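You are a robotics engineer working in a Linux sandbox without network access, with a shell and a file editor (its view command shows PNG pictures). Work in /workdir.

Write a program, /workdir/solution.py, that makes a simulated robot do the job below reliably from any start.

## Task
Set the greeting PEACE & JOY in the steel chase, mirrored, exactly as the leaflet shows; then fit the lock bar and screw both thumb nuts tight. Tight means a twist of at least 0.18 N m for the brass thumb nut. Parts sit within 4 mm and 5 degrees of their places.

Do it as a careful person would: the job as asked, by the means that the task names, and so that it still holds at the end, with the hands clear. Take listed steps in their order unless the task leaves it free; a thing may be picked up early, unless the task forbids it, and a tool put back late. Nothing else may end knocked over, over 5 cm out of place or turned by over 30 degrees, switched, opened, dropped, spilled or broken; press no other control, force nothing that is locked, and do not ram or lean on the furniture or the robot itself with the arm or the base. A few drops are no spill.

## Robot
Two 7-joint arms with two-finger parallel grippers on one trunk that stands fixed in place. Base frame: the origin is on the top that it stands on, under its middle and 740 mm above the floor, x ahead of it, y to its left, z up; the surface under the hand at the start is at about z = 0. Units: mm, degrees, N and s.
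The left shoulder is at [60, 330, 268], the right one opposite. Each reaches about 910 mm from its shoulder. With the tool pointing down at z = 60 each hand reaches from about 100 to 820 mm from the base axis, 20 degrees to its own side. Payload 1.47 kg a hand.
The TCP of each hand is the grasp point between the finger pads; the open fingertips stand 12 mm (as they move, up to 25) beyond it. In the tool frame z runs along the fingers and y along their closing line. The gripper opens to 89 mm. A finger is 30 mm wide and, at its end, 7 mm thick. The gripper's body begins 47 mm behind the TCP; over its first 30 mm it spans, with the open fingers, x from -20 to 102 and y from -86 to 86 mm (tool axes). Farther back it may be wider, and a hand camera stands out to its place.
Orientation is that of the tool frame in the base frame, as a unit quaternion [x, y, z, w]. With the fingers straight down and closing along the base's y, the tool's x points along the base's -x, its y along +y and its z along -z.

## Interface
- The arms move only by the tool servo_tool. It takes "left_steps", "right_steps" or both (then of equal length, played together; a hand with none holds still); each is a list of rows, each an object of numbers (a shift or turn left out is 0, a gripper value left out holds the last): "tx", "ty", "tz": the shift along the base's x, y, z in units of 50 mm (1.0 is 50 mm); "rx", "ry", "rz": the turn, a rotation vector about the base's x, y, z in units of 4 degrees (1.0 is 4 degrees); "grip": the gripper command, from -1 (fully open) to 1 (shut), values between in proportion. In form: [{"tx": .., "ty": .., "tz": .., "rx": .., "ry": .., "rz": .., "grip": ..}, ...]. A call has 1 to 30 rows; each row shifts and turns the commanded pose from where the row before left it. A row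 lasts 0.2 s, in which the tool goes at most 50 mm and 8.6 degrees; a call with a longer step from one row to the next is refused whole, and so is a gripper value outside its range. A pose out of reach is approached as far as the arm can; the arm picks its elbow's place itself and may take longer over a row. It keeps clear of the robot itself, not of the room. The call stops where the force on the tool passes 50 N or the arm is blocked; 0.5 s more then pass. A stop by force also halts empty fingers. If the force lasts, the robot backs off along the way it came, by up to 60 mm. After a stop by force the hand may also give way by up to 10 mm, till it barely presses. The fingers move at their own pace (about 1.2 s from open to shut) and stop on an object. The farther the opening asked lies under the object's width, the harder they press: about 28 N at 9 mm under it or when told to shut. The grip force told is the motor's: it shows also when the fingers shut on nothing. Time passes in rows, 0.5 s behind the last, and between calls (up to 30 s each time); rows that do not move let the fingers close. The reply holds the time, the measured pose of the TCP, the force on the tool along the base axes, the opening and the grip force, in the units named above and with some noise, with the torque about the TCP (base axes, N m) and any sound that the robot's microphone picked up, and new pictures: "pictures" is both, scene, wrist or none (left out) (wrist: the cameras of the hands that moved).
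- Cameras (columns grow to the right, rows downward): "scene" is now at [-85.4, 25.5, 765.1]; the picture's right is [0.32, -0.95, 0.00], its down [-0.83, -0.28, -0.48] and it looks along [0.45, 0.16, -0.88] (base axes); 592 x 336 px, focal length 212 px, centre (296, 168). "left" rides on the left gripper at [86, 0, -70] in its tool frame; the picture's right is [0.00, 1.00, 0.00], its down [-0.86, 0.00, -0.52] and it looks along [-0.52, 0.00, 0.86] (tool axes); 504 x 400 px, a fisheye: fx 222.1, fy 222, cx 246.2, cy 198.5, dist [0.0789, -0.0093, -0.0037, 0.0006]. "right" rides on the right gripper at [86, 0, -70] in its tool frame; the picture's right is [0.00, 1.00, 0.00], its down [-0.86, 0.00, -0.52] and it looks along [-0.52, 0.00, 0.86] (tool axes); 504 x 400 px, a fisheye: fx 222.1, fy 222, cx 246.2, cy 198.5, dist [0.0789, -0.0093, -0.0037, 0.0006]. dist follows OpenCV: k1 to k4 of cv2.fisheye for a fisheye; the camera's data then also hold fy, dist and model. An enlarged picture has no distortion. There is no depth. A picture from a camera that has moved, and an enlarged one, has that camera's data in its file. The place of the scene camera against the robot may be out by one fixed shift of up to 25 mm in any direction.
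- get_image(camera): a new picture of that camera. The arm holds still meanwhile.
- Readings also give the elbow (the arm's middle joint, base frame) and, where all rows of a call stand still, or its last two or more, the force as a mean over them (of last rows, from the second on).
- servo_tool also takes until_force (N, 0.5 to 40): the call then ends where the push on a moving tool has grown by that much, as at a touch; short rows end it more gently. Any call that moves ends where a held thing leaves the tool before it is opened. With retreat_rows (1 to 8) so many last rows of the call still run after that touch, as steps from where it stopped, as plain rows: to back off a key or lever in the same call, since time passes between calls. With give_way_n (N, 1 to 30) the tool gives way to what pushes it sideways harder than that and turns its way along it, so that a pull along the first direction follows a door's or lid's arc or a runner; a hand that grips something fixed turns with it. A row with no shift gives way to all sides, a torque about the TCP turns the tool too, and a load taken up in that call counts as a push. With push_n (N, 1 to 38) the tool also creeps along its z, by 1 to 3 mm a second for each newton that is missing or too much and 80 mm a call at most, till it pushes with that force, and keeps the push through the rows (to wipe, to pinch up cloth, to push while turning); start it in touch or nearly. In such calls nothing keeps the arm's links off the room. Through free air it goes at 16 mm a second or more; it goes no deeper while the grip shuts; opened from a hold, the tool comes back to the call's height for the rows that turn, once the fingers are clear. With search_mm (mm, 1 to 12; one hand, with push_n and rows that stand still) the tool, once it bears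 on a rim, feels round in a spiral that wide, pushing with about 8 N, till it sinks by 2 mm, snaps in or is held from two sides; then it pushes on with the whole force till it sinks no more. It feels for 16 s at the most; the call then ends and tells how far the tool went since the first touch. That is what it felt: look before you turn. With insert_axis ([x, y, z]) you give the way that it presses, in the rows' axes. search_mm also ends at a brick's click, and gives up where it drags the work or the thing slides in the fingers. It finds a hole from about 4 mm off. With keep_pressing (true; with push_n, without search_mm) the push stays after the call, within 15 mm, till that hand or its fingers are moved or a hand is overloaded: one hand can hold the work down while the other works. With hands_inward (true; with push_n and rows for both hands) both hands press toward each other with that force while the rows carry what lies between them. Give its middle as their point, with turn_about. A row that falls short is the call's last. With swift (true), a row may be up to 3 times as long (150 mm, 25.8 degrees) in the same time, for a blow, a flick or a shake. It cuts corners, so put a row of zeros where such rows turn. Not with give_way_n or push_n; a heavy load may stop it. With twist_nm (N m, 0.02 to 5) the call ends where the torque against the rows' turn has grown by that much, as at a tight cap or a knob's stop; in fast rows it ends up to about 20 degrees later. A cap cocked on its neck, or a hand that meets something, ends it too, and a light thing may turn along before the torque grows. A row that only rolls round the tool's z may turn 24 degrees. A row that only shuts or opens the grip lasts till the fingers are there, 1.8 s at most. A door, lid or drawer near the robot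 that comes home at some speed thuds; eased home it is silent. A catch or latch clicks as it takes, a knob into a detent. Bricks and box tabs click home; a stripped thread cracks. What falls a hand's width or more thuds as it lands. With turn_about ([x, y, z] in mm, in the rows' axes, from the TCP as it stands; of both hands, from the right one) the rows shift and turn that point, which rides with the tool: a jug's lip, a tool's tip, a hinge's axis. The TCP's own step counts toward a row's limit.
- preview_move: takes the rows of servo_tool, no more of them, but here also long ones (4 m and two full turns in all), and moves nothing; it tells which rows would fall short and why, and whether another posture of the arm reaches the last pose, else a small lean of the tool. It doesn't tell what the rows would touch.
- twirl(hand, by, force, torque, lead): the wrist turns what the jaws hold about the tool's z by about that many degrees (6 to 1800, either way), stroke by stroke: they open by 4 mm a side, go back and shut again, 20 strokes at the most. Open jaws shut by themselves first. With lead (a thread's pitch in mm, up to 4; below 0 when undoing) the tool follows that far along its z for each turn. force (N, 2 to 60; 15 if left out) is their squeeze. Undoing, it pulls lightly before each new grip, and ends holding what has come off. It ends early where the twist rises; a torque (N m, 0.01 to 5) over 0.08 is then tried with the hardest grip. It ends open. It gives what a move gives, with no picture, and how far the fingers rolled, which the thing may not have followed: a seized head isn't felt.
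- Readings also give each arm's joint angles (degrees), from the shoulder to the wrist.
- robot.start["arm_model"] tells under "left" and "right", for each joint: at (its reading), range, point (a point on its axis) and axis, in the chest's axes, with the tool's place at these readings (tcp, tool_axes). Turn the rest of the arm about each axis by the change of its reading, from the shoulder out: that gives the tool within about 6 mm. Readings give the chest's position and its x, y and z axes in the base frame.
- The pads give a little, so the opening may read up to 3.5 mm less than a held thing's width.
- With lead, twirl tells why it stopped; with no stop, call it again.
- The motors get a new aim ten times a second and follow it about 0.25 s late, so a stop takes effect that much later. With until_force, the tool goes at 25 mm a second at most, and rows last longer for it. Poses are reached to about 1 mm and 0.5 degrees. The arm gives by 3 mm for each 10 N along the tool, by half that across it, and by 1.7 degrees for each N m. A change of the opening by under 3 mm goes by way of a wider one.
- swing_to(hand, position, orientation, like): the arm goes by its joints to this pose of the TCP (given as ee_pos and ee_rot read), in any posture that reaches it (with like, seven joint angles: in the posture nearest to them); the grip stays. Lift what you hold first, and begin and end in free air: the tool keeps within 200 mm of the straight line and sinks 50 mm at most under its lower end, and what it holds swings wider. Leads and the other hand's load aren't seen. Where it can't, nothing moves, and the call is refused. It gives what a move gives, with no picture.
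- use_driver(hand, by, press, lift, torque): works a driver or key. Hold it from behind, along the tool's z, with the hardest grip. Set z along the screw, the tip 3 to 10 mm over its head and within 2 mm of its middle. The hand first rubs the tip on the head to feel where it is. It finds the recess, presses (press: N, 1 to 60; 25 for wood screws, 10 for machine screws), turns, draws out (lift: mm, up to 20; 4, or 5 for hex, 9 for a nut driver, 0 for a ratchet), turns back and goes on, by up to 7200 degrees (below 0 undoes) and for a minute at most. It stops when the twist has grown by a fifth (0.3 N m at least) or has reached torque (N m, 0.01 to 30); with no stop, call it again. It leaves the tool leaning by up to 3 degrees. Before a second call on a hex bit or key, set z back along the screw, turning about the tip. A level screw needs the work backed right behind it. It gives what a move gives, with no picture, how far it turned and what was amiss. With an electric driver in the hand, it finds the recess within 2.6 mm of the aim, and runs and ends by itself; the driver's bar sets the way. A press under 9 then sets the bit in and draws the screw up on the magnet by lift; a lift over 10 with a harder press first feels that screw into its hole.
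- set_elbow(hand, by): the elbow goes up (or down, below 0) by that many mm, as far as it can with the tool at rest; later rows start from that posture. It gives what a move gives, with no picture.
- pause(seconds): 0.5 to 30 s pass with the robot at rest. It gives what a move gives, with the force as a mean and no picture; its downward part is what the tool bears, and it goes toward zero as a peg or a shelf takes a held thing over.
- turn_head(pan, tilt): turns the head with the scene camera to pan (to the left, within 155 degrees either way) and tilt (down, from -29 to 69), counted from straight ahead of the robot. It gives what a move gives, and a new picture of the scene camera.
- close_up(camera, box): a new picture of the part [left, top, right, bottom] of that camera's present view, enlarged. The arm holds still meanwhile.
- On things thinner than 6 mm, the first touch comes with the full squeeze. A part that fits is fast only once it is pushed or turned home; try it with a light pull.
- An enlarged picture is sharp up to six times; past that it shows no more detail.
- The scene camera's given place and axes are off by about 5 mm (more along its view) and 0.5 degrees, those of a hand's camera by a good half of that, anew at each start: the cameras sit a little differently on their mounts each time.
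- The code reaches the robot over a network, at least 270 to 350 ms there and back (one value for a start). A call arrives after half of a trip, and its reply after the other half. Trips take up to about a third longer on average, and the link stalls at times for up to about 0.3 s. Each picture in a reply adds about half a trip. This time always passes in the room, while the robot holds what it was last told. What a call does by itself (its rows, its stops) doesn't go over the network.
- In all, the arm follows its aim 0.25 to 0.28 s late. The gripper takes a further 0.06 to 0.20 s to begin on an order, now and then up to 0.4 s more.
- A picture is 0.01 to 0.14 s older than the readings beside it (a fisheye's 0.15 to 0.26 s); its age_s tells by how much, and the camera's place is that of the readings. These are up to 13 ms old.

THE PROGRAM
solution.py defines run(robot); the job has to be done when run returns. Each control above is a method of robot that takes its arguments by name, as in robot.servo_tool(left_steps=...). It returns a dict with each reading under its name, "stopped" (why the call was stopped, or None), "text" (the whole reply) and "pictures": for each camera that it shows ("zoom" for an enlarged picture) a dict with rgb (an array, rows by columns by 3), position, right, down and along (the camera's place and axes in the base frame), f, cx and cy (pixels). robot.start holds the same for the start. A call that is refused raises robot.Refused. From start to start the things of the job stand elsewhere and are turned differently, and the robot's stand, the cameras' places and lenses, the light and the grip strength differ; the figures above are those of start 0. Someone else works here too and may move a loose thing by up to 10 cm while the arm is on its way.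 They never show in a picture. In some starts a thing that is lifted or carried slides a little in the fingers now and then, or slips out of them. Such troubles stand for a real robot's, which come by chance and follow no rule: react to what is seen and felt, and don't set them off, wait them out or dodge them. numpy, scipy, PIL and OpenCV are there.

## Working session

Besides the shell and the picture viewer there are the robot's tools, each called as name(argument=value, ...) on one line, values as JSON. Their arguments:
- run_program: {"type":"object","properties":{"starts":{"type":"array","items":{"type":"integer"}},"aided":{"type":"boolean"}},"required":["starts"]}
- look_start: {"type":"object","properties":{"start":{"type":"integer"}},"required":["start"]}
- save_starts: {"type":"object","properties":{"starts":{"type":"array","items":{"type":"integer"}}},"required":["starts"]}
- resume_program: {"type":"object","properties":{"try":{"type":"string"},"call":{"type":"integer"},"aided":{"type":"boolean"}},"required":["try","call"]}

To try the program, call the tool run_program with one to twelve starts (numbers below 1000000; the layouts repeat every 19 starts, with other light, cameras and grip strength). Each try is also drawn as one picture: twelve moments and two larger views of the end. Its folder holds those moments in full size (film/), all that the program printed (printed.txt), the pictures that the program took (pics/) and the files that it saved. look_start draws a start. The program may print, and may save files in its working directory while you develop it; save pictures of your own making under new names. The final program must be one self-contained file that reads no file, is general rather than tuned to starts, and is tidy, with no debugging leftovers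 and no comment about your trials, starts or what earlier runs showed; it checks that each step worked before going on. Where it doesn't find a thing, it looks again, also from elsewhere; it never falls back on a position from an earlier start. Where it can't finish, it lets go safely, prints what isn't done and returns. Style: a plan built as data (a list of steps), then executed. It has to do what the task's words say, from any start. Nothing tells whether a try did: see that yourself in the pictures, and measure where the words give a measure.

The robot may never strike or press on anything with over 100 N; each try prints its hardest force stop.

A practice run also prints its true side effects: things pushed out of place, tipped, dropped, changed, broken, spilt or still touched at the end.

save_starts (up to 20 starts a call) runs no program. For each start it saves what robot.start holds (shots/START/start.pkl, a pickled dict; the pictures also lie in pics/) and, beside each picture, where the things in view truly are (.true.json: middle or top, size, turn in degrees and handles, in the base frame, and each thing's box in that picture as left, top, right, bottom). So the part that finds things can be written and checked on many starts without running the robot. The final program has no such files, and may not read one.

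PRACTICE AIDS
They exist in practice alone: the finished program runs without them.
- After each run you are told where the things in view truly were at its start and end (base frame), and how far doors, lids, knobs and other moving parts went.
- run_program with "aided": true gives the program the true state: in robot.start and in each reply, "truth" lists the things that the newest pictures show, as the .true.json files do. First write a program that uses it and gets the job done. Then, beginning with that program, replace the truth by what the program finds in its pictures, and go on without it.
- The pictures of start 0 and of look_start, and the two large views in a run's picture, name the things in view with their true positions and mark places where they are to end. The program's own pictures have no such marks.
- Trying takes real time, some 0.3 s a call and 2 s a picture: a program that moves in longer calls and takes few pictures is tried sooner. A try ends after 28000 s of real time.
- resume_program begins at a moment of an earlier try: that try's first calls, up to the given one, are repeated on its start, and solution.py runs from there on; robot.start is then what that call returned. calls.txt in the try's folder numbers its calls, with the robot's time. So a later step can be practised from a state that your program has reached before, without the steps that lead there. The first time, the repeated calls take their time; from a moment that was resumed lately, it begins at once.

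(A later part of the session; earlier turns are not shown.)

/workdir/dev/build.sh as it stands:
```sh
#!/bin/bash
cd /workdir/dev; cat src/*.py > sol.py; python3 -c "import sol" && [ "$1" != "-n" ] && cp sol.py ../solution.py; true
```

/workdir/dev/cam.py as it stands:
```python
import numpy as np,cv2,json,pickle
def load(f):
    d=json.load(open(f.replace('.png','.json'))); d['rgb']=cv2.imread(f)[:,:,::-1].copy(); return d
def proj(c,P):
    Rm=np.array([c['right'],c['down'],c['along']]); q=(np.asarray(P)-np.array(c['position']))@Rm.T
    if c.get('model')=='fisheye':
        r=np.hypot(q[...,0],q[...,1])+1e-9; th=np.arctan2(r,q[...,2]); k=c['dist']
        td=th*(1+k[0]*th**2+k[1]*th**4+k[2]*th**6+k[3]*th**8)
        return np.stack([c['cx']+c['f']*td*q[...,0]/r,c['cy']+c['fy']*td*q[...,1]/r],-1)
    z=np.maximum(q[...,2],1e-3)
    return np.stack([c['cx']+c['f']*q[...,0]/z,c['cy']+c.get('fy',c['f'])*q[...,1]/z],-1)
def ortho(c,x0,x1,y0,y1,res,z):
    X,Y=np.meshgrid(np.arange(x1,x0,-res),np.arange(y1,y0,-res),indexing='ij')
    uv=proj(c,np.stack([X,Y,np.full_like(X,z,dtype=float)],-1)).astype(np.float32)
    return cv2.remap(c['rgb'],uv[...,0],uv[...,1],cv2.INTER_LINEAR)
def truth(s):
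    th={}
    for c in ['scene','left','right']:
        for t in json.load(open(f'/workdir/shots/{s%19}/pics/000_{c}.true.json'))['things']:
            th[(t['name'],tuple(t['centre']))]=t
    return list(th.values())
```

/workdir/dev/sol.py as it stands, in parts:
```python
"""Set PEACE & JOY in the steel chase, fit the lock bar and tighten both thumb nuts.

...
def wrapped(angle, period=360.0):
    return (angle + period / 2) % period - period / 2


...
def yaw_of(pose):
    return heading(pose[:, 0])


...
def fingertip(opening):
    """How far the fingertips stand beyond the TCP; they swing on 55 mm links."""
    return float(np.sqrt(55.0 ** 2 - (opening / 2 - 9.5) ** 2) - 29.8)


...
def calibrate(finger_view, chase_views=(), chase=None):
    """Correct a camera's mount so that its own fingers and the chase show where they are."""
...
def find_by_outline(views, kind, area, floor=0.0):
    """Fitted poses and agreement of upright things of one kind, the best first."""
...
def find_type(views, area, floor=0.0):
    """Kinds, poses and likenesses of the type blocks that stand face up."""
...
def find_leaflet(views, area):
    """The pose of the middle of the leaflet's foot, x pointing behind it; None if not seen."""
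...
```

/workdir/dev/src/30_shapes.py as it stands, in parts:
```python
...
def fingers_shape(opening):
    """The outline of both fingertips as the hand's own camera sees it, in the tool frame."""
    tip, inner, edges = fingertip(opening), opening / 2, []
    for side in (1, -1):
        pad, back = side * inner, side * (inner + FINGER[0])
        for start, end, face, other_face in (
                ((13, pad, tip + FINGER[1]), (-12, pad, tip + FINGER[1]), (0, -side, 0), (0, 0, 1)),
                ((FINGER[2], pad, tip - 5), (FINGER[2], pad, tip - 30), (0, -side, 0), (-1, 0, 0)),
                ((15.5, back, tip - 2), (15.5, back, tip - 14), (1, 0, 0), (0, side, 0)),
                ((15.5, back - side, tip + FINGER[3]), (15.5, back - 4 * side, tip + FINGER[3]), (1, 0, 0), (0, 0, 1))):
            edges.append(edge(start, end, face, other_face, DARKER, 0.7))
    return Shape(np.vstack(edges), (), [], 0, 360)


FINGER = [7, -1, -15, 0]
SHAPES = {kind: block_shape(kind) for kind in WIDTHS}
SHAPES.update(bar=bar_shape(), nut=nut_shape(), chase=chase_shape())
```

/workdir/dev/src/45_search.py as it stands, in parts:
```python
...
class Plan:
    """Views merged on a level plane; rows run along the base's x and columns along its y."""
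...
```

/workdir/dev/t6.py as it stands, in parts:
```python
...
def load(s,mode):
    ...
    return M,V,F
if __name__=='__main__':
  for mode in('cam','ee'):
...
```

View /workdir/dev/a.png

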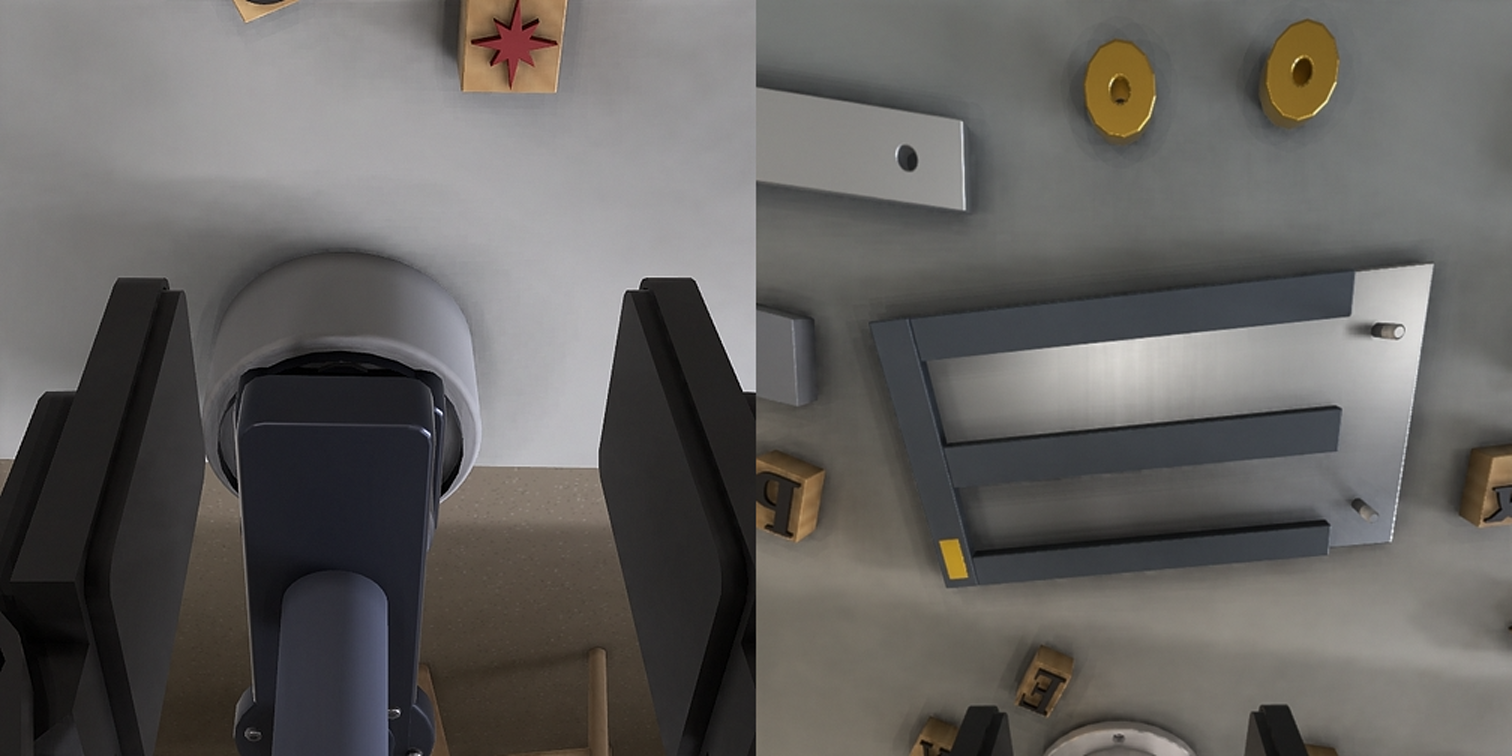

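```bash
cd /workdir/dev && python3 - <<'EOF'
import re
p='src/30_shapes.py'; s=open(p).read()
s=s.replace("side * (inner + FINGER[0])","side * (inner + 7.25)")
s=s.replace("""    tip, inner, edges = fingertip(opening), opening / 2, []""","""    tip, inner, edges = fingertip(opening) - 1.8, opening / 2, []""")
s=s.replace("""                ((13, pad, tip + FINGER[1]), (-12, pad, tip + FINGER[1]), (0, -side, 0), (0, 0, 1)),
                ((FINGER[2], pad, tip - 5), (FINGER[2], pad, tip - 30), (0, -side, 0), (-1, 0, 0)),
                ((15.5, back, tip - 2), (15.5, back, tip - 14), (1, 0, 0), (0, side, 0)),
                ((15.5, back - side, tip + FINGER[3]), (15.5, back - 4 * side, tip + FINGER[3]), (1, 0, 0), (0, 0, 1))):""",
"""                ((13, pad, tip), (-12, pad, tip), (0, -side, 0), (0, 0, 1)),
                ((-14.5, pad, tip - 3), (-14.5, pad, tip - 28), (0, -side, 0), (-1, 0, 0)),
                ((15.5, back, tip), (15.5, back, tip - 12), (1, 0, 0), (0, side, 0)),
                ((15.5, back - side, tip), (15.5, back - 4 * side, tip), (1, 0, 0), (0, 0, 1))):""")
s=s.replace("FINGER = [7, -1, -15, 0]\n","")
open(p,'w').write(s)
EOF
./build.sh -n; cat > t8.py <<'EOF'
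import sol,pickle,time,sys
from sol import *
from cam import truth
from t6 import load
np.set_printoptions(suppress=True,linewidth=200,precision=2)
NAME={'red star':'star','green tree':'tree','ampersand':'&','grey spacer':'spacer','alloy lock bar':'bar','steel chase':'chase'}
def kind(t):
    n=t['name'].replace(' type','')
    return n[-1].upper() if n.startswith('letter') else NAME.get(n,n)
AREA=((30,-150),(600,700))
def near(s,k,p):
    c=[t for t in truth(s) if kind(t)==k and np.hypot(*(p[:2,3]-t['centre'][:2]))<5]
    if not c: return None
    return np.r_[p[:2,3]-c[0]['centre'][:2],wrapped(yaw_of(p)-c[0]['yaw'],SHAPES[k].period)]
if __name__=='__main__':
  for s in range(10):
    M,V,F=load(s,'ee')
    for h in M: calibrate(F[h])
    A=V['left']+V['right']; t=time.time()
    r=find_by_outline(A,'chase',((80,0),(480,480))); c=r[0][0]
    print(s,'chase',[(near(s,'chase',p),round(a,2),round(float(sc),2)) for p,a,sc in r[:3]],round(time.time()-t,1))
    for h in M: c,_,_=calibrate(F[h],V[h],c)
    t=time.time(); r=find_type(A,AREA)
    good=[(k,l,a,sc,near(s,k,p)) for k,p,l,a,sc in r if near(s,k,p) is not None]
    print('  type',len(good),np.min([g[1:4] for g in good],0),np.abs([g[4] for g in good]).max(0),'bad',[(k,p[:2,3].round(),round(l,2),round(a,2),round(float(sc),2)) for k,p,l,a,sc in r if near(s,k,p) is None and l>.4],round(time.time()-t,1))
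    for k in('bar','spacer','nut'):
        t=time.time(); r=find_by_outline(A,k,AREA)
        print('  ',k,[(near(s,k,p) if near(s,k,p) is not None else tuple(p[:2,3].round().tolist()),round(a,2),round(float(sc),2)) for p,a,sc in r[:4]],round(time.time()-t,1))
    t=time.time(); p,sc=find_leaflet(A,((380,-250),(640,700))); print('   leaflet',None if p is None else (p[:2,3],yaw_of(p)),sc,round(time.time()-t,1))
EOF
time python3 t8.py 2>&1 | sed 's/array//g'
```

```text
0 chase [(([-0.49,  0.65,  0.52]), 0.56, 0.85), (None, 0.43, 0.64), (None, 0.43, 0.75)] 1.4
  type 12 [0.82 0.83 0.78] [0.55 0.72 0.6 ] bad [('tree', ([427., 181.]), 0.61, 0.11, 0.71), ('J', ([344., 504.]), 0.56, 0.31, 0.7), ('tree', ([172., 388.]), 0.51, 0.23, 0.69), ('J', ([270., 477.]), 0.47, 0.2, 0.68), ('tree', ([170., -52.]), 0.6, 0.14, 0.67), ('A', ([146., 410.]), 0.6, 0.15, 0.65), ('J', ([202., 460.]), 0.46, 0.21, 0.65), ('tree', ([393., 107.]), 0.57, 0.14, 0.64), ('J', ([548.,  11.]), 0.48, 0.12, 0.64), ('A', ([267., -58.]), 0.52, 0.21, 0.63), ('tree', ([418., 158.]), 0.41, 0.15, 0.63), ('tree', ([536., -11.]), 0.46, 0.18, 0.62)] 1.9
   bar [(([0.16, 0.29, 0.04]), 0.62, 0.96), ((422.0, 328.0), 0.46, 0.62), ((425.0, 306.0), 0.42, 0.59), ((231.0, 272.0), 0.31, 0.57)] 2.9
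   spacer [(([-0.41, -0.01, -0.31]), 0.79, 0.8), ((279.0, 410.0), 0.77, 0.74), (([-0.39,  0.65, -0.21]), 0.73, 0.83), ((358.0, -60.0), 0.7, 0.85)] 1.6
   nut [((394.0, 89.0), 0.76, 0.96), ((434.0, 166.0), 0.66, 0.94), ((554.0, -33.0), 0.27, 0.62), ((439.0, 73.0), 0.25, 0.72)] 1.1
   leaflet (([504.,  82.]), -2.0) 0.8355887 0.3
1 chase [(([ 0.44,  0.9 , -0.03]), 0.68, 0.84), (None, 0.54, 0.71), (None, 0.49, 0.6)] 1.4
  type 12 [0.9  0.76 0.83] [0.71 0.9  0.85] bad [('J', ([524., 282.]), 0.56, 0.3, 0.69), ('J', ([350., 467.]), 0.57, 0.2, 0.68), ('J', ([167., 465.]), 0.53, 0.23, 0.68), ('J', ([525., 323.]), 0.51, 0.34, 0.68), ('J', ([286., 469.]), 0.46, 0.18, 0.68), ('tree', ([557., 344.]), 0.49, 0.18, 0.66), ('A', ([338., 535.]), 0.49, 0.23, 0.66), ('J', ([497., 164.]), 0.5, 0.3, 0.66), ('Y', ([527., 306.]), 0.44, 0.27, 0.66), ('J', ([552., 291.]), 0.48, 0.29, 0.65), ('J', ([276.,  43.]), 0.42, 0.15, 0.65), ('J', ([561., 212.]), 0.44, 0.16, 0.65)] 2.1
   bar [(([ 0.35, -0.51, -0.04]), 0.59, 0.96), ((512.0, 160.0), 0.45, 0.55), ((392.0, 332.0), 0.4, 0.59), ((222.0, 332.0), 0.36, 0.55)] 3.3
   spacer [(([ 0.51, -0.66, -0.36]), 0.81, 0.82), ((160.0, 449.0), 0.72, 0.72), ((290.0, 452.0), 0.7, 0.72), ((404.0, 103.0), 0.67, 0.75)] 1.8
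   nut [((391.0, 240.0), 0.66, 0.97), ((383.0, 167.0), 0.57, 0.97), ((163.0, 449.0), 0.32, 0.55), ((438.0, 42.0), 0.27, 0.73)] 1.1
   leaflet (([480., 298.]), 4.0) 0.8101402 0.3
2 chase [(([ 0.96, -0.04,  0.15]), 0.58, 0.81), (None, 0.41, 0.6), (None, 0.41, 0.68)] 1.5
  type 12 [0.9  0.82 0.85] [0.74 0.61 0.95] bad [('tree', ([439., 207.]), 0.55, 0.15, 0.73), ('J', ([338., 527.]), 0.59, 0.25, 0.71), ('tree', ([539., 210.]), 0.58, 0.25, 0.69), ('J', ([510., 211.]), 0.59, 0.29, 0.66), ('J', ([238., 479.]), 0.5, 0.2, 0.66), ('J', ([512., 237.]), 0.6, 0.21, 0.66), ('J', ([225.,  79.]), 0.51, 0.25, 0.65), ('J', ([513., 251.]), 0.58, 0.23, 0.65), ('J', ([292., 509.]), 0.58, 0.19, 0.64), ('J', ([403., 494.]), 0.49, 0.2, 0.64), ('tree', ([152.,  87.]), 0.5, 0.18, 0.63)] 1.8
   bar [(([-0.31,  0.22,  0.52]), 0.51, 0.96), ((256.0, 319.0), 0.4, 0.55), ((315.0, 276.0), 0.37, 0.57), ((284.0, 332.0), 0.35, 0.54)] 2.9
   spacer [(([-0.6 ,  0.02, -0.96]), 0.73, 0.73), ((307.0, 449.0), 0.67, 0.71), ((452.0, 112.0), 0.62, 0.79), ((350.0, 514.0), 0.56, 0.74)] 1.5
   nut [((449.0, 193.0), 0.67, 0.95), ((414.0, 242.0), 0.64, 0.96), ((417.0, 44.0), 0.28, 0.73), ((130.0, 81.0), 0.2, 0.78)] 1.0
   leaflet (([520., 378.]), -5.0) 0.817335 0.3
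3 chase [(([-0.04, -0.4 ,  0.06]), 0.5, 0.87), (None, 0.4, 0.61), (None, 0.39, 0.77)] 1.4
  type 12 [0.83 0.67 0.83] [0.88 0.66 0.5 ] bad [('J', ([240., 516.]), 0.56, 0.22, 0.69), ('tree', ([123.,  78.]), 0.62, 0.2, 0.69), ('J', ([518., 128.]), 0.6, 0.26, 0.68), ('tree', ([405., 182.]), 0.55, 0.13, 0.67), ('tree', ([545., 162.]), 0.53, 0.23, 0.66), ('J', ([520., 107.]), 0.59, 0.28, 0.66), ('J', ([551., 363.]), 0.47, 0.22, 0.66), ('J', ([517., 143.]), 0.54, 0.22, 0.65), ('J', ([304., 529.]), 0.54, 0.24, 0.65), ('tree', ([440.,  96.]), 0.54, 0.09, 0.65), ('J', ([217., 475.]), 0.46, 0.2, 0.65), ('J', ([392., 538.]), 0.53, 0.23, 0.64)] 1.7
   bar [(([-0.48, -0.64, -0.47]), 0.74, 0.94), ((432.0, 306.0), 0.53, 0.62), ((426.0, 281.0), 0.47, 0.59), ((311.0, 334.0), 0.38, 0.59)] 2.8
   spacer [((336.0, 411.0), 0.81, 0.71), (([-0.32, -0.64, -0.52]), 0.69, 0.75), ((340.0, -45.0), 0.69, 0.83), (([-0.22, -0.36,  0.04]), 0.6, 0.72)] 1.6
   nut [((447.0, 79.0), 0.72, 0.94), ((409.0, 165.0), 0.66, 0.96), ((449.0, -5.0), 0.33, 0.77), ((172.0, 41.0), 0.23, 0.77)] 1.2
   leaflet (([504., 254.]), 4.0) 0.8117094 0.3
4 chase [(([-0.88,  0.23,  0.16]), 0.66, 0.83), (None, 0.58, 0.69), (None, 0.58, 0.66)] 1.7
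  type 11 [0.87 0.72 0.73] [1.12 0.76 0.88] bad [('tree', ([101., 209.]), 0.44, 0.17, 0.76), ('tree', ([175., 413.]), 0.59, 0.16, 0.7), ('tree', ([354., 424.]), 0.58, 0.15, 0.69), ('A', ([410., 423.]), 0.54, 0.18, 0.67), ('J', ([201., -78.]), 0.59, 0.23, 0.66), ('tree', ([179., -66.]), 0.58, 0.2, 0.65), ('J', ([266., 469.]), 0.4, 0.14, 0.65), ('tree', ([204., 395.]), 0.49, 0.22, 0.62), ('J', ([395.,  65.]), 0.53, 0.17, 0.61), ('J', ([401.,  16.]), 0.4, 0.24, 0.61), ('tree', ([516.,  89.]), 0.49, 0.23, 0.61)] 2.0
   bar [(([ 0.22,  0.7 , -0.38]), 0.5, 0.93), ((503.0, 51.0), 0.41, 0.54), ((202.0, 137.0), 0.36, 0.52), ((423.0, 259.0), 0.27, 0.53)] 2.9
   spacer [((359.0, -78.0), 0.74, 0.85), (([-0.23,  0.7 ,  0.62]), 0.68, 0.77), ((284.0, 341.0), 0.66, 0.73), ((425.0, 18.0), 0.63, 0.68)] 1.6
   nut [((408.0, 70.0), 0.77, 0.96), ((411.0, 151.0), 0.64, 0.95), ((430.0, 16.0), 0.34, 0.73), ((84.0, 86.0), 0.31, 0.81)] 1.0
   leaflet (([504.,  42.]), 9.999999999999998) 0.82354 0.3
5 chase [(([-0.13,  1.1 ,  0.26]), 0.51, 0.81), (None, 0.41, 0.6), (None, 0.4, 0.62)] 1.4
  type 11 [0.81 0.68 0.78] [0.81 0.79 0.92] bad [('J', ([318., -79.]), 0.62, 0.15, 0.73), ('tree', ([430., 278.]), 0.65, 0.17, 0.72), ('tree', ([180., 390.]), 0.58, 0.17, 0.71), ('tree', ([ 423., -101.]), 0.59, 0.17, 0.7), ('tree', ([109., 190.]), 0.56, 0.15, 0.69), ('tree', ([425., 342.]), 0.64, 0.14, 0.69), ('J', ([491., 136.]), 0.63, 0.2, 0.68), ('J', ([489., 118.]), 0.61, 0.2, 0.68), ('J', ([494., 161.]), 0.58, 0.21, 0.67), ('J', ([ 345., -116.]), 0.48, 0.19, 0.67), ('J', ([348., -75.]), 0.57, 0.14, 0.67), ('tree', ([133., 446.]), 0.58, 0.22, 0.67), ('tree', ([120., 472.]), 0.6, 0.15, 0.66)] 1.6
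   bar [(([ 0.38,  0.44, -0.11]), 0.44, 0.94), ((248.0, 346.0), 0.41, 0.59), ((367.0, 286.0), 0.37, 0.59), ((279.0, 289.0), 0.36, 0.58)] 2.8
   spacer [((279.0, 499.0), 0.75, 0.76), (([-0.04,  0.68, -0.17]), 0.72, 0.86), ((386.0, 62.0), 0.61, 0.71), ((347.0, 544.0), 0.58, 0.71)] 1.6
   nut [((433.0, 260.0), 0.7, 0.94), ((428.0, 325.0), 0.56, 0.95), ((426.0, -117.0), 0.48, 0.84), ((412.0, 117.0), 0.23, 0.78)] 1.0
   leaflet (([504., 278.]), -8.0) 0.8468825 0.3
6 chase [(None, 0.26, 0.69), (None, 0.25, 0.51), (([ 1.19, -0.38,  0.46]), 0.25, 0.8)] 1.4
  type 12 [0.88 0.69 0.84] [1.29 0.73 0.77] bad [('tree', ([427., 191.]), 0.59, 0.12, 0.71), ('J', ([239., -22.]), 0.57, 0.23, 0.67), ('J', ([ 321., -127.]), 0.58, 0.22, 0.66), ('J', ([228., 488.]), 0.44, 0.2, 0.66), ('tree', ([142., 147.]), 0.53, 0.18, 0.66), ('J', ([336., 499.]), 0.56, 0.19, 0.65), ('J', ([228., -29.]), 0.5, 0.19, 0.65), ('tree', ([143., 420.]), 0.57, 0.14, 0.64), ('tree', ([534., 120.]), 0.5, 0.21, 0.64), ('J', ([303., 454.]), 0.45, 0.11, 0.63), ('A', ([535., 155.]), 0.53, 0.24, 0.63), ('P', ([271., 112.]), 0.57, 0.3, 0.62)] 1.7
   bar [(([ 0.88,  0.02, -0.31]), 0.59, 0.96), ((269.0, 292.0), 0.38, 0.56), ((399.0, 324.0), 0.37, 0.59), ((270.0, 304.0), 0.36, 0.62)] 2.8
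   spacer [(([ 0.27,  0.02, -0.24]), 0.69, 0.73), ((389.0, -22.0), 0.64, 0.81), ((293.0, 439.0), 0.61, 0.78), (([ 0.69, -0.32, -0.71]), 0.54, 0.71)] 1.5
   nut [((402.0, 225.0), 0.68, 0.97), ((432.0, 174.0), 0.65, 0.95), ((452.0, 88.0), 0.27, 0.73), ((230.0, -3.0), 0.2, 0.55)] 1.0
   leaflet (([520., 286.]), 3.0000000000000004) 0.8368449 0.3
7 chase [(([ 0.03,  0.62, -0.22]), 0.4, 0.85), (None, 0.32, 0.59), (None, 0.3, 0.73)] 1.4
  type 12 [0.86 0.89 0.82] [1.01 0.7  0.67] bad [('J', ([ 322., -127.]), 0.66, 0.22, 0.74), ('tree', ([168., 175.]), 0.57, 0.18, 0.72), ('J', ([516., 374.]), 0.57, 0.3, 0.71), ('J', ([513., 348.]), 0.55, 0.24, 0.7), ('J', ([514., 330.]), 0.51, 0.29, 0.69), ('tree', ([512., 181.]), 0.55, 0.23, 0.69), ('J', ([541., 346.]), 0.48, 0.25, 0.68), ('J', ([513., 314.]), 0.48, 0.22, 0.68), ('J', ([484., 203.]), 0.62, 0.21, 0.67), ('tree', ([546., 182.]), 0.51, 0.16, 0.67), ('J', ([483., 225.]), 0.6, 0.22, 0.66), ('J', ([216., 551.]), 0.58, 0.21, 0.66)] 1.7
   bar [((498.0, 209.0), 0.55, 0.59), (([-0.15,  0.06,  0.3 ]), 0.53, 0.95), ((261.0, 316.0), 0.36, 0.58), ((261.0, 327.0), 0.36, 0.62)] 2.8
   spacer [((404.0, 11.0), 0.75, 0.79), ((330.0, 557.0), 0.74, 0.69), (([ 0.15, -0.12, -0.29]), 0.66, 0.82), ((192.0, 543.0), 0.65, 0.69)] 1.5
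   nut [((352.0, 130.0), 0.71, 0.97), ((392.0, 189.0), 0.64, 0.97), ((533.0, 358.0), 0.23, 0.56), ((145.0, 178.0), 0.22, 0.82)] 1.1
   leaflet (([472., 342.]), 2.0) 0.8532858 0.3
8 chase [(([-0.77,  0.56, -0.06]), 0.59, 0.84), (None, 0.46, 0.73), (None, 0.45, 0.55)] 1.4
  type 12 [0.87 0.85 0.84] [0.78 0.67 0.64] bad [('J', ([ 320., -127.]), 0.65, 0.18, 0.75), ('J', ([338., 536.]), 0.57, 0.29, 0.71), ('tree', ([430., 176.]), 0.65, 0.13, 0.7), ('tree', ([421., 244.]), 0.61, 0.11, 0.69), ('J', ([ 334., -127.]), 0.61, 0.14, 0.69), ('J', ([ 355., -127.]), 0.61, 0.15, 0.68), ('J', ([546., 322.]), 0.55, 0.31, 0.67), ('tree', ([552., 200.]), 0.43, 0.18, 0.67), ('J', ([549., 294.]), 0.59, 0.34, 0.66), ('tree', ([530., 129.]), 0.52, 0.19, 0.66), ('Y', ([525., 171.]), 0.59, 0.21, 0.65), ('Y', ([424., 552.]), 0.63, 0.14, 0.65)] 1.8
   bar [(([-0.2 ,  0.25,  0.14]), 0.67, 0.95), ((413.0, 363.0), 0.44, 0.62), ((407.0, 341.0), 0.43, 0.6), ((299.0, 314.0), 0.4, 0.64)] 3.0
   spacer [((287.0, 462.0), 0.79, 0.71), ((443.0, 6.0), 0.71, 0.77), (([-0.55, -0.15,  0.08]), 0.67, 0.82), (([-0.26,  0.12, -0.46]), 0.61, 0.81)] 1.6
   nut [((424.0, 226.0), 0.75, 0.95), ((436.0, 160.0), 0.74, 0.94), ((414.0, 78.0), 0.33, 0.75), ((153.0, 96.0), 0.27, 0.76)] 1.1
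   leaflet (([504., 290.]), 7.0) 0.8441155 0.3
9 chase [(([0.08, 0.72, 0.29]), 0.48, 0.81), (None, 0.39, 0.7), (None, 0.34, 0.59)] 1.4
  type 12 [0.66 0.75 0.72] [0.89 1.   0.84] bad [('J', ([ 318., -127.]), 0.68, 0.18, 0.76), ('tree', ([428., 252.]), 0.65, 0.17, 0.76), ('J', ([ 331., -123.]), 0.58, 0.19, 0.7), ('J', ([ 359., -123.]), 0.63, 0.18, 0.7), ('tree', ([519., 263.]), 0.54, 0.19, 0.7), ('J', ([ 345., -127.]), 0.63, 0.16, 0.69), ('tree', ([122., 507.]), 0.67, 0.14, 0.67), ('tree', ([128., 476.]), 0.69, 0.13, 0.67), ('Y', ([521.,  93.]), 0.6, 0.19, 0.67), ('tree', ([411., 152.]), 0.62, 0.11, 0.66), ('J', ([549., 198.]), 0.56, 0.25, 0.66), ('Y', ([522.,  77.]), 0.57, 0.19, 0.66)] 1.9
   bar [(([ 0.27, -0.63, -0.06]), 0.66, 0.95), ((384.0, 356.0), 0.49, 0.63), ((385.0, 336.0), 0.45, 0.58), ((188.0, 302.0), 0.38, 0.58)] 3.0
   spacer [((282.0, 449.0), 0.78, 0.71), ((425.0, -3.0), 0.75, 0.71), ((283.0, 564.0), 0.73, 0.72), (([ 0.08, -0.49, -0.59]), 0.68, 0.79)] 1.7
   nut [((412.0, 134.0), 0.78, 0.95), ((432.0, 234.0), 0.76, 0.92), ((461.0, 539.0), 0.35, 0.6), ((437.0, 76.0), 0.27, 0.78)] 1.1
   leaflet (([504., 214.]), 6.000000000000001) 0.853188 0.3
real	1m33.853s
user	1m41.450s
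sys	0m1.351s
```

```bash
cd /workdir && cat runs/006_start0/out.txt | cut -c1-220; python3 - <<'EOF'
import pickle
for s in range(19):
    d=pickle.load(open(f'/workdir/shots/{s}/start.pkl','rb'))
    print(s,d['left_ee_pos'],d['left_ee_rot'],d['left_joint angles'],d['right_ee_pos'],d['right_joint angles'][2],d['chest position'], d['arm_model']['left']['point'][0])
print([k for k in d])
EOF
```

```text
mv right [410 160 230] -> [409.5, 159.7, 231.3] [0. 0. 0.] [48.3, 26.2, 8.1, 81.6, -3.7, 72.4, -123.3] [0.0, 0.0, 0.1] None
mv right [410 -20 230] -> [409.9, -17.6, 228.3] [0. 0. 0.] [36.8, 0.0, 5.0, 116.9, 0.0, 63.1, -138.2] [-0.1, -0.1, 0.3] None
mv right [300  20 230] -> [300.0, 18.3, 229.3] [ 0.16  0.   -0.32] [38.7, -9.3, 15.9, 126.4, 2.9, 62.3, -36.7] [0.5, 0.3, -0.6] None
mv right [190 -10 230] -> [189.8, -11.2, 231.5] [-0.    0.11  0.26] [35.8, -28.1, 28.2, 139.7, 14.1, 66.2, 54.1] [-0.4, -0.3, 0.7] None
mv right [190 150 230] -> [189.4, 148.5, 230.1] [-0.12  0.11  0.38] [34.9, 6.6, 41.6, 110.6, -4.7, 64.6, 77.0] [0.4, -0.5, 0.7] None
mv right [ 330 -220  280] -> [329.2, -218.9, 279.2] [ 0.   -0.16 -0.4 ] [33.1, -37.8, -8.2, 141.2, -5.2, 76.3, -61.7] [0.7, 0.7, 0.4] None
mv left [410 500 230] -> [411.3, 500.7, 229.4] [0.   0.23 0.  ] [-44.4, -15.7, 17.1, 132.2, 5.0, 63.1, 149.8] [0.1, -0.6, 0.1] None
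mv left [410 350 230] -> [408.2, 348.7, 231.1] [ 0.1  -0.35 -0.04] [-33.7, -27.1, 27.1, 139.4, 13.1, 65.3, 160.4] [0.4, 0.1, -1.0] None
mv left [330 330 230] -> [330.4, 331.4, 229.1] [ 0.  0. -0.] [-11.6, -41.8, 9.5, 151.6, 6.7, 70.0, 83.2] [-0.3, 0.7, 0.4] None
mv left [280 320 230] -> [280.2, 320.4, 230.7] [0.   0.   0.23] [11.9, -54.6, -7.3, 157.5, -6.1, 76.9, 9.3] [0.4, -0.6, -0.5] None
mv left [190 510 230] -> [191.8, 509.5, 230.4] [-0.23 -0.11 -0.34] [-5.0, -66.9, -34.2, 155.1, -30.9, 88.0, -19.0] [-0.4, 0.8, 0.3] None
mv left [330 300  80] -> [326.3, 299.7, 78.5] [0.24 0.08 0.4 ] [-0.9, -24.3, 9.0, 168.0, 5.9, 36.2, 93.0] [-0.8, 0.1, 0.3] None
(0, 0, 0) [-0.1  0.3  0.1] [-0.1 -0.1 -0.1] 44.0
(0, 0, 0) [0. 0. 0.] [0. 0. 0.] 45.5
(0.5, 0, 0) [1.9 0.8 0.7] [0. 0. 0.] 46.9
(0.5, 0, 0) [0.1 0.4 1.1] [0. 0. 0.] 48.3
(-0.3, 0, 0) [ 0.4 -0.1  0. ] [0. 0. 0.] 49.8
(-0.3, 0, 0) [0.3 0.  0. ] [0. 0. 0.] 51.3
(0, 1, 0) [-0.1 -1.   0. ] [0. 0. 0.] 52.8
(0, -0.2, 0) [ 0.   0.2 -0.1] [0. 0. 0.] 54.2
(0, 0, -2) [ 0.1 -0.1 -0.3] [-0.1  0.1  0. ] 55.7
(0, 0, -2) [0.  0.2 0. ] [0. 0. 0.] 57.1
(0, 0, -5) [0.6 0.6 0.1] [ 0.1 -0.1 -0. ] 58.5
(0, 0, -5) [-0.7 -0.2  0.2] [0. 0. 0.] 60.0
(0, 0, -10) [ 0.2  0.1 -1. ] [-0.1  0.1  0. ] 61.4
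(0, 0, 10) [-0.1 -0.2  0.8] [-0.1 -0.1  0. ] 62.8
(0, 0, -10) [-0.6  0.  -0.2] [0.1 0.1 0. ] 64.2
(0, 0, 10) [ 1.6 -0.7 -0.2] [ 0.1 -0.1 -0. ] 65.7
(0, 20, 0) [-0.9  1.4 -0.8] [-0.2  0.2  0.1] 67.1
(0, -20, 0) [-0.2 -1.4  0.2] [ 0.2 -0.2 -0.1] 68.5
(0, 20, 0) [-0.5  0.7 -0.2] [-0.2 -0.   0.1] 70.0
(0, -20, 0) [ 1.  -0.6  0.5] [ 0.2  0.  -0.1] 71.4
(0, 0, 0) [-0.2  0.3 -0.1] [0. 0. 0.] 72.8
(0, 0, 0) [0. 0. 0.] [0. 0. 0.] 74.3
mv left [150 330 120] -> [206.7, 319.0, 103.4] [-0.08 -0.41 -0.16] [47.0, -105.0, -54.6, 181.2, -54.6, 104.0, 137.8] [0.4, 0.2, -0.7] None
time: 76.9
left_ee_pos: [206.7, 319.0, 103.4]
left_ee_rot: [0.708, 0.706, 0.002, 0.003]
left_ft_force: [0.4, 0.2, -0.7]
left_torque: [0.03, 0.01, -0.01]
left_gripper_width: 48.7
left_grip_force: 0.1
left_joint angles: [47.0, -105.0, -54.6, 181.2, -54.6, 104.0, 137.8]
left_elbow: [-107.1, 573.5, 221.0]
left hand out of reach, approached as far as the arm can: row 4 (row 4: the arm would meet the robot's body; short by 22.0 mm and 0.0 degrees)
right_ee_pos: [329.2, -218.9, 279.2]
right_ee_rot: [0.71, 0.704, 0.001, 0.001]
right_ft_force: [0.0, 0.8, -0.8]
right_torque: [0.02, -0.02, 0.0]
right_gripper_width: 48.8
right_grip_force: 0.1
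right_joint angles: [33.1, -37.8, -8.2, 141.2, -5.2, 76.3, -61.7]
right_elbow: [-51.8, -413.1, 532.9]
left joints allow a turn about the tool's z of: [240.0, -30.0]
chest position: [0.1, -0.1, 267.9]
chest axes: [[1.0, -0.0001, 0.0], [0.0001, 1.0, 0.0], [0.0, 0.0, 1.0]]
head pan, tilt: [19.9, 50.0]
0 [350.0, 536.4, 348.1] [0.0, 1.0, 0.0, 0.0] [-47.7, -23.9, 9.6, 120.1, 3.9, 83.5, 140.7] [383.8, 78.0, 303.7] 6.6 [0.1, -0.1, 267.9] [60.0, 330.0, 0.0]
1 [366.2, 532.5, 348.3] [0.0, 1.0, 0.0, 0.0] [-36.5, -21.5, 2.5, 118.5, 0.9, 83.0, 145.7] [390.6, 29.4, 322.0] 5.0 [0.0, 0.0, 268.0] [60.0, 330.0, 0.0]
2 [419.7, 440.0, 244.9] [0.0, 1.0, 0.0, 0.0] [-40.0, -20.0, 20.6, 132.9, 7.6, 66.1, 156.4] [504.8, 16.0, 286.0] 16.1 [-0.0, -0.1, 268.1] [60.0, 330.0, 0.0]
3 [359.1, 541.7, 348.2] [0.0, 1.0, 0.0, 0.0] [-53.6, -22.4, 14.6, 118.5, 5.6, 83.3, 139.3] [388.5, 50.5, 306.2] 7.0 [0.1, -0.1, 268.0] [60.0, 330.0, 0.0]
4 [384.6, 484.7, 305.1] [0.0, 1.0, 0.0, 0.0] [-36.7, -23.6, 9.2, 127.0, 3.8, 76.4, 150.9] [460.1, 50.3, 263.7] 5.8 [-0.0, -0.2, 268.1] [60.0, 330.0, 0.0]
5 [65.9, 623.4, 279.1] [0.0, 1.0, 0.0, 0.0] [-84.1, -36.9, -3.6, 140.9, -2.3, 76.0, 93.5] [462.6, 3.7, 240.8] 11.2 [0.2, -0.1, 268.1] [60.0, 330.0, 0.0]
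6 [353.9, 473.8, 348.3] [0.0, 1.0, 0.0, 0.0] [-45.2, -30.3, 14.1, 124.3, 7.1, 85.3, 146.5] [461.8, 29.7, 302.7] 7.8 [0.0, -0.1, 268.0] [60.0, 330.0, 0.0]
7 [440.7, 465.4, 267.4] [0.0, 1.0, 0.0, 0.0] [-45.1, -15.2, 23.1, 124.9, 6.3, 69.3, 155.0] [388.5, 48.9, 291.8] 4.8 [0.1, 0.0, 268.0] [60.0, 330.0, 0.0]
8 [152.6, 608.6, 329.2] [0.0, 1.0, 0.0, 0.0] [-65.8, -36.4, -4.1, 132.4, -2.5, 84.0, 111.1] [385.3, 70.8, 328.4] 4.7 [-0.0, -0.1, 268.0] [60.0, 330.0, 0.0]
9 [390.9, 533.7, 348.3] [0.0, 1.0, 0.0, 0.0] [-50.8, -18.1, 15.9, 114.8, 4.9, 82.7, 143.8] [389.3, 42.8, 281.1] 4.0 [0.0, 0.1, 268.1] [60.0, 330.0, 0.0]
10 [431.8, 473.4, 245.7] [0.0, 1.0, 0.0, 0.0] [-46.5, -15.5, 23.3, 128.7, 6.7, 65.7, 153.3] [461.5, 35.6, 265.7] 8.2 [0.2, -0.1, 268.2] [60.0, 330.0, 0.0]
11 [273.7, 426.6, 309.2] [0.0, 1.0, 0.0, 0.0] [-46.7, -51.3, 14.0, 142.4, 10.9, 88.2, 141.9] [453.6, 91.5, 289.4] 3.4 [-0.2, 0.0, 267.9] [60.0, 330.0, 0.0]
12 [66.2, 623.6, 288.3] [0.0, 1.0, 0.0, 0.0] [-83.5, -36.9, -4.0, 139.4, -2.5, 77.5, 93.8] [462.4, 20.3, 315.2] 8.6 [-0.0, 0.1, 268.0] [60.0, 330.0, 0.0]
13 [365.3, 526.5, 319.5] [0.0, 1.0, 0.0, 0.0] [-48.3, -23.2, 12.7, 124.0, 5.0, 78.8, 142.4] [384.2, 75.1, 334.4] 5.3 [0.1, -0.1, 267.9] [60.0, 330.0, 0.0]
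14 [393.6, 491.0, 346.8] [0.0, 1.0, 0.0, 0.0] [-61.7, -24.4, 28.3, 117.9, 11.4, 84.0, 143.2] [388.9, 45.1, 312.4] 4.9 [0.2, 0.2, 268.0] [60.0, 330.0, 0.0]
15 [336.1, 474.9, 348.3] [0.0, 1.0, 0.0, 0.0] [-47.5, -33.5, 14.1, 126.4, 7.8, 86.3, 143.8] [390.0, 36.0, 306.7] 5.0 [0.0, -0.0, 268.1] [60.0, 330.0, 0.0]
16 [364.8, 452.4, 331.3] [0.0, 1.0, 0.0, 0.0] [-35.6, -29.8, 10.4, 127.2, 5.2, 82.2, 152.7] [457.7, 70.0, 243.1] 4.3 [0.0, 0.0, 268.0] [60.0, 330.0, 0.0]
17 [152.4, 608.7, 327.6] [0.0, 1.0, 0.0, 0.0] [-64.8, -36.5, -4.9, 132.6, -2.9, 83.8, 111.6] [457.3, 71.7, 254.2] 4.9 [0.0, 0.1, 267.8] [60.0, 330.0, 0.0]
18 [355.3, 533.5, 348.4] [0.0, 1.0, 0.0, 0.0] [-57.3, -24.5, 17.8, 119.7, 7.3, 83.8, 138.2] [387.6, 57.2, 311.0] 4.9 [-0.1, -0.1, 267.9] [60.0, 330.0, 0.0]
['stopped', 'text', 'time', 'left_ee_pos', 'left_ee_rot', 'left_ft_force', 'left_torque', 'left_gripper_width', 'left_grip_force', 'left_joint angles', 'left_elbow', 'right_ee_pos', 'right_ee_rot', 'right_ft_force', 'right_torque', 'right_gripper_width', 'right_grip_force', 'right_joint angles', 'right_elbow', 'chest position', 'chest axes', 'head pan, tilt', 'pictures', 'arm_model']
```

```bash
cd /workdir/dev && cat > t9.py <<'EOF'
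from t8 import *
ims=[]
for s in range(10):
    M,V,F=load(s,'ee')
    for h in M: calibrate(F[h])
    A=V['left']+V['right']
    P=Plan(A,AREA,21.5,1.5,ink_feature)
    def at(p,r=5):
        i,j=np.round((np.array(p[:2])-AREA[0])/1.5).astype(int); return P.image[i-r:i+r+1,j-r:j+r+1].reshape(-1,2)
    r=find_by_outline(A,'nut',AREA)
    print(s,'spacer',[np.median(at(t['centre']),0) for t in truth(s) if kind(t)=='spacer'],'bar',[np.median(at(t['centre']),0) for t in truth(s) if kind(t)=='bar'],'nut',[np.median(at(p[:,3]),0) for p,_,_ in r[:2]],'wood',np.percentile([np.percentile(at(t['centre'],7),85,axis=0) for t in truth(s) if kind(t) in GLYPHS and kind(t)!='star'],[0,100],axis=0).ravel(),'table',np.percentile(P.image[...,1][P.seen],[5,25,75]))
    if s in(4,5,9,7):
        im=Plan(A,AREA,21.5,1,lambda c,v:c).image[::-1,::-1,::-1]; ims.append(im)
cv2.imwrite('a.png',np.vstack([np.hstack(ims[:2]),np.hstack(ims[2:])]))
EOF
python3 t9.py | sed 's/array//g'
```

```text
0 spacer [([ 0.74, -0.03], dtype=float32), ([ 0.78, -0.03], dtype=float32)] bar [([1.2, 0. ], dtype=float32)] nut [([0.88, 0.33], dtype=float32), ([0.72, 0.34], dtype=float32)] wood [0.68 0.13 0.99 0.17] table [-0.02 -0.01  0.  ]
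1 spacer [([ 0.8 , -0.04], dtype=float32), ([ 0.74, -0.03], dtype=float32)] bar [([ 1.2 , -0.01], dtype=float32)] nut [([1.36, 0.3 ], dtype=float32), ([1.35, 0.29], dtype=float32)] wood [0.79 0.13 1.01 0.17] table [-0.03 -0.01 -0.  ]
2 spacer [([ 0.83, -0.04], dtype=float32), ([ 0.71, -0.03], dtype=float32)] bar [([ 1.17, -0.01], dtype=float32)] nut [([1.17, 0.32], dtype=float32), ([0.82, 0.33], dtype=float32)] wood [0.61 0.13 1.1  0.18] table [-0.02 -0.01 -0.  ]
3 spacer [([ 0.75, -0.03], dtype=float32), ([ 0.72, -0.03], dtype=float32)] bar [([ 1.25, -0.  ], dtype=float32)] nut [([0.81, 0.35], dtype=float32), ([0.84, 0.34], dtype=float32)] wood [0.77 0.13 1.04 0.18] table [-0.02 -0.01  0.  ]
4 spacer [([ 0.83, -0.03], dtype=float32), ([ 0.76, -0.03], dtype=float32)] bar [([ 1.33, -0.02], dtype=float32)] nut [([0.88, 0.32], dtype=float32), ([0.77, 0.33], dtype=float32)] wood [0.61 0.12 0.96 0.19] table [-0.02 -0.    0.01]
5 spacer [([ 0.77, -0.03], dtype=float32), ([ 0.74, -0.04], dtype=float32)] bar [([ 1.  , -0.02], dtype=float32)] nut [([0.74, 0.33], dtype=float32), ([0.88, 0.33], dtype=float32)] wood [0.57 0.13 1.   0.19] table [-0.03 -0.02  0.01]
6 spacer [([ 0.79, -0.04], dtype=float32), ([ 0.72, -0.03], dtype=float32)] bar [([ 1.17, -0.01], dtype=float32)] nut [([1.13, 0.32], dtype=float32), ([0.73, 0.34], dtype=float32)] wood [0.73 0.13 1.05 0.18] table [-0.03 -0.01  0.  ]
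7 spacer [([ 0.79, -0.03], dtype=float32), ([ 0.76, -0.03], dtype=float32)] bar [([1.26, 0.  ], dtype=float32)] nut [([1.18, 0.33], dtype=float32), ([1.2 , 0.33], dtype=float32)] wood [0.63 0.13 0.99 0.17] table [-0.02 -0.01  0.  ]
8 spacer [([ 0.8 , -0.03], dtype=float32), ([ 0.74, -0.03], dtype=float32)] bar [([1.15, 0.  ], dtype=float32)] nut [([1.  , 0.34], dtype=float32), ([0.77, 0.34], dtype=float32)] wood [0.67 0.14 0.95 0.17] table [-0.02 -0.    0.  ]
9 spacer [([ 0.69, -0.03], dtype=float32), ([ 0.78, -0.03], dtype=float32)] bar [([ 0.93, -0.04], dtype=float32)] nut [([0.76, 0.33], dtype=float32), ([0.85, 0.31], dtype=float32)] wood [0.59 0.13 1.08 0.19] table [-0.05 -0.01  0.01][ WARN:0@27.485] global loadsave.cpp:1063 imwrite_ Unsupported depth image for selected encoder is fallbacked to CV_8U.
```

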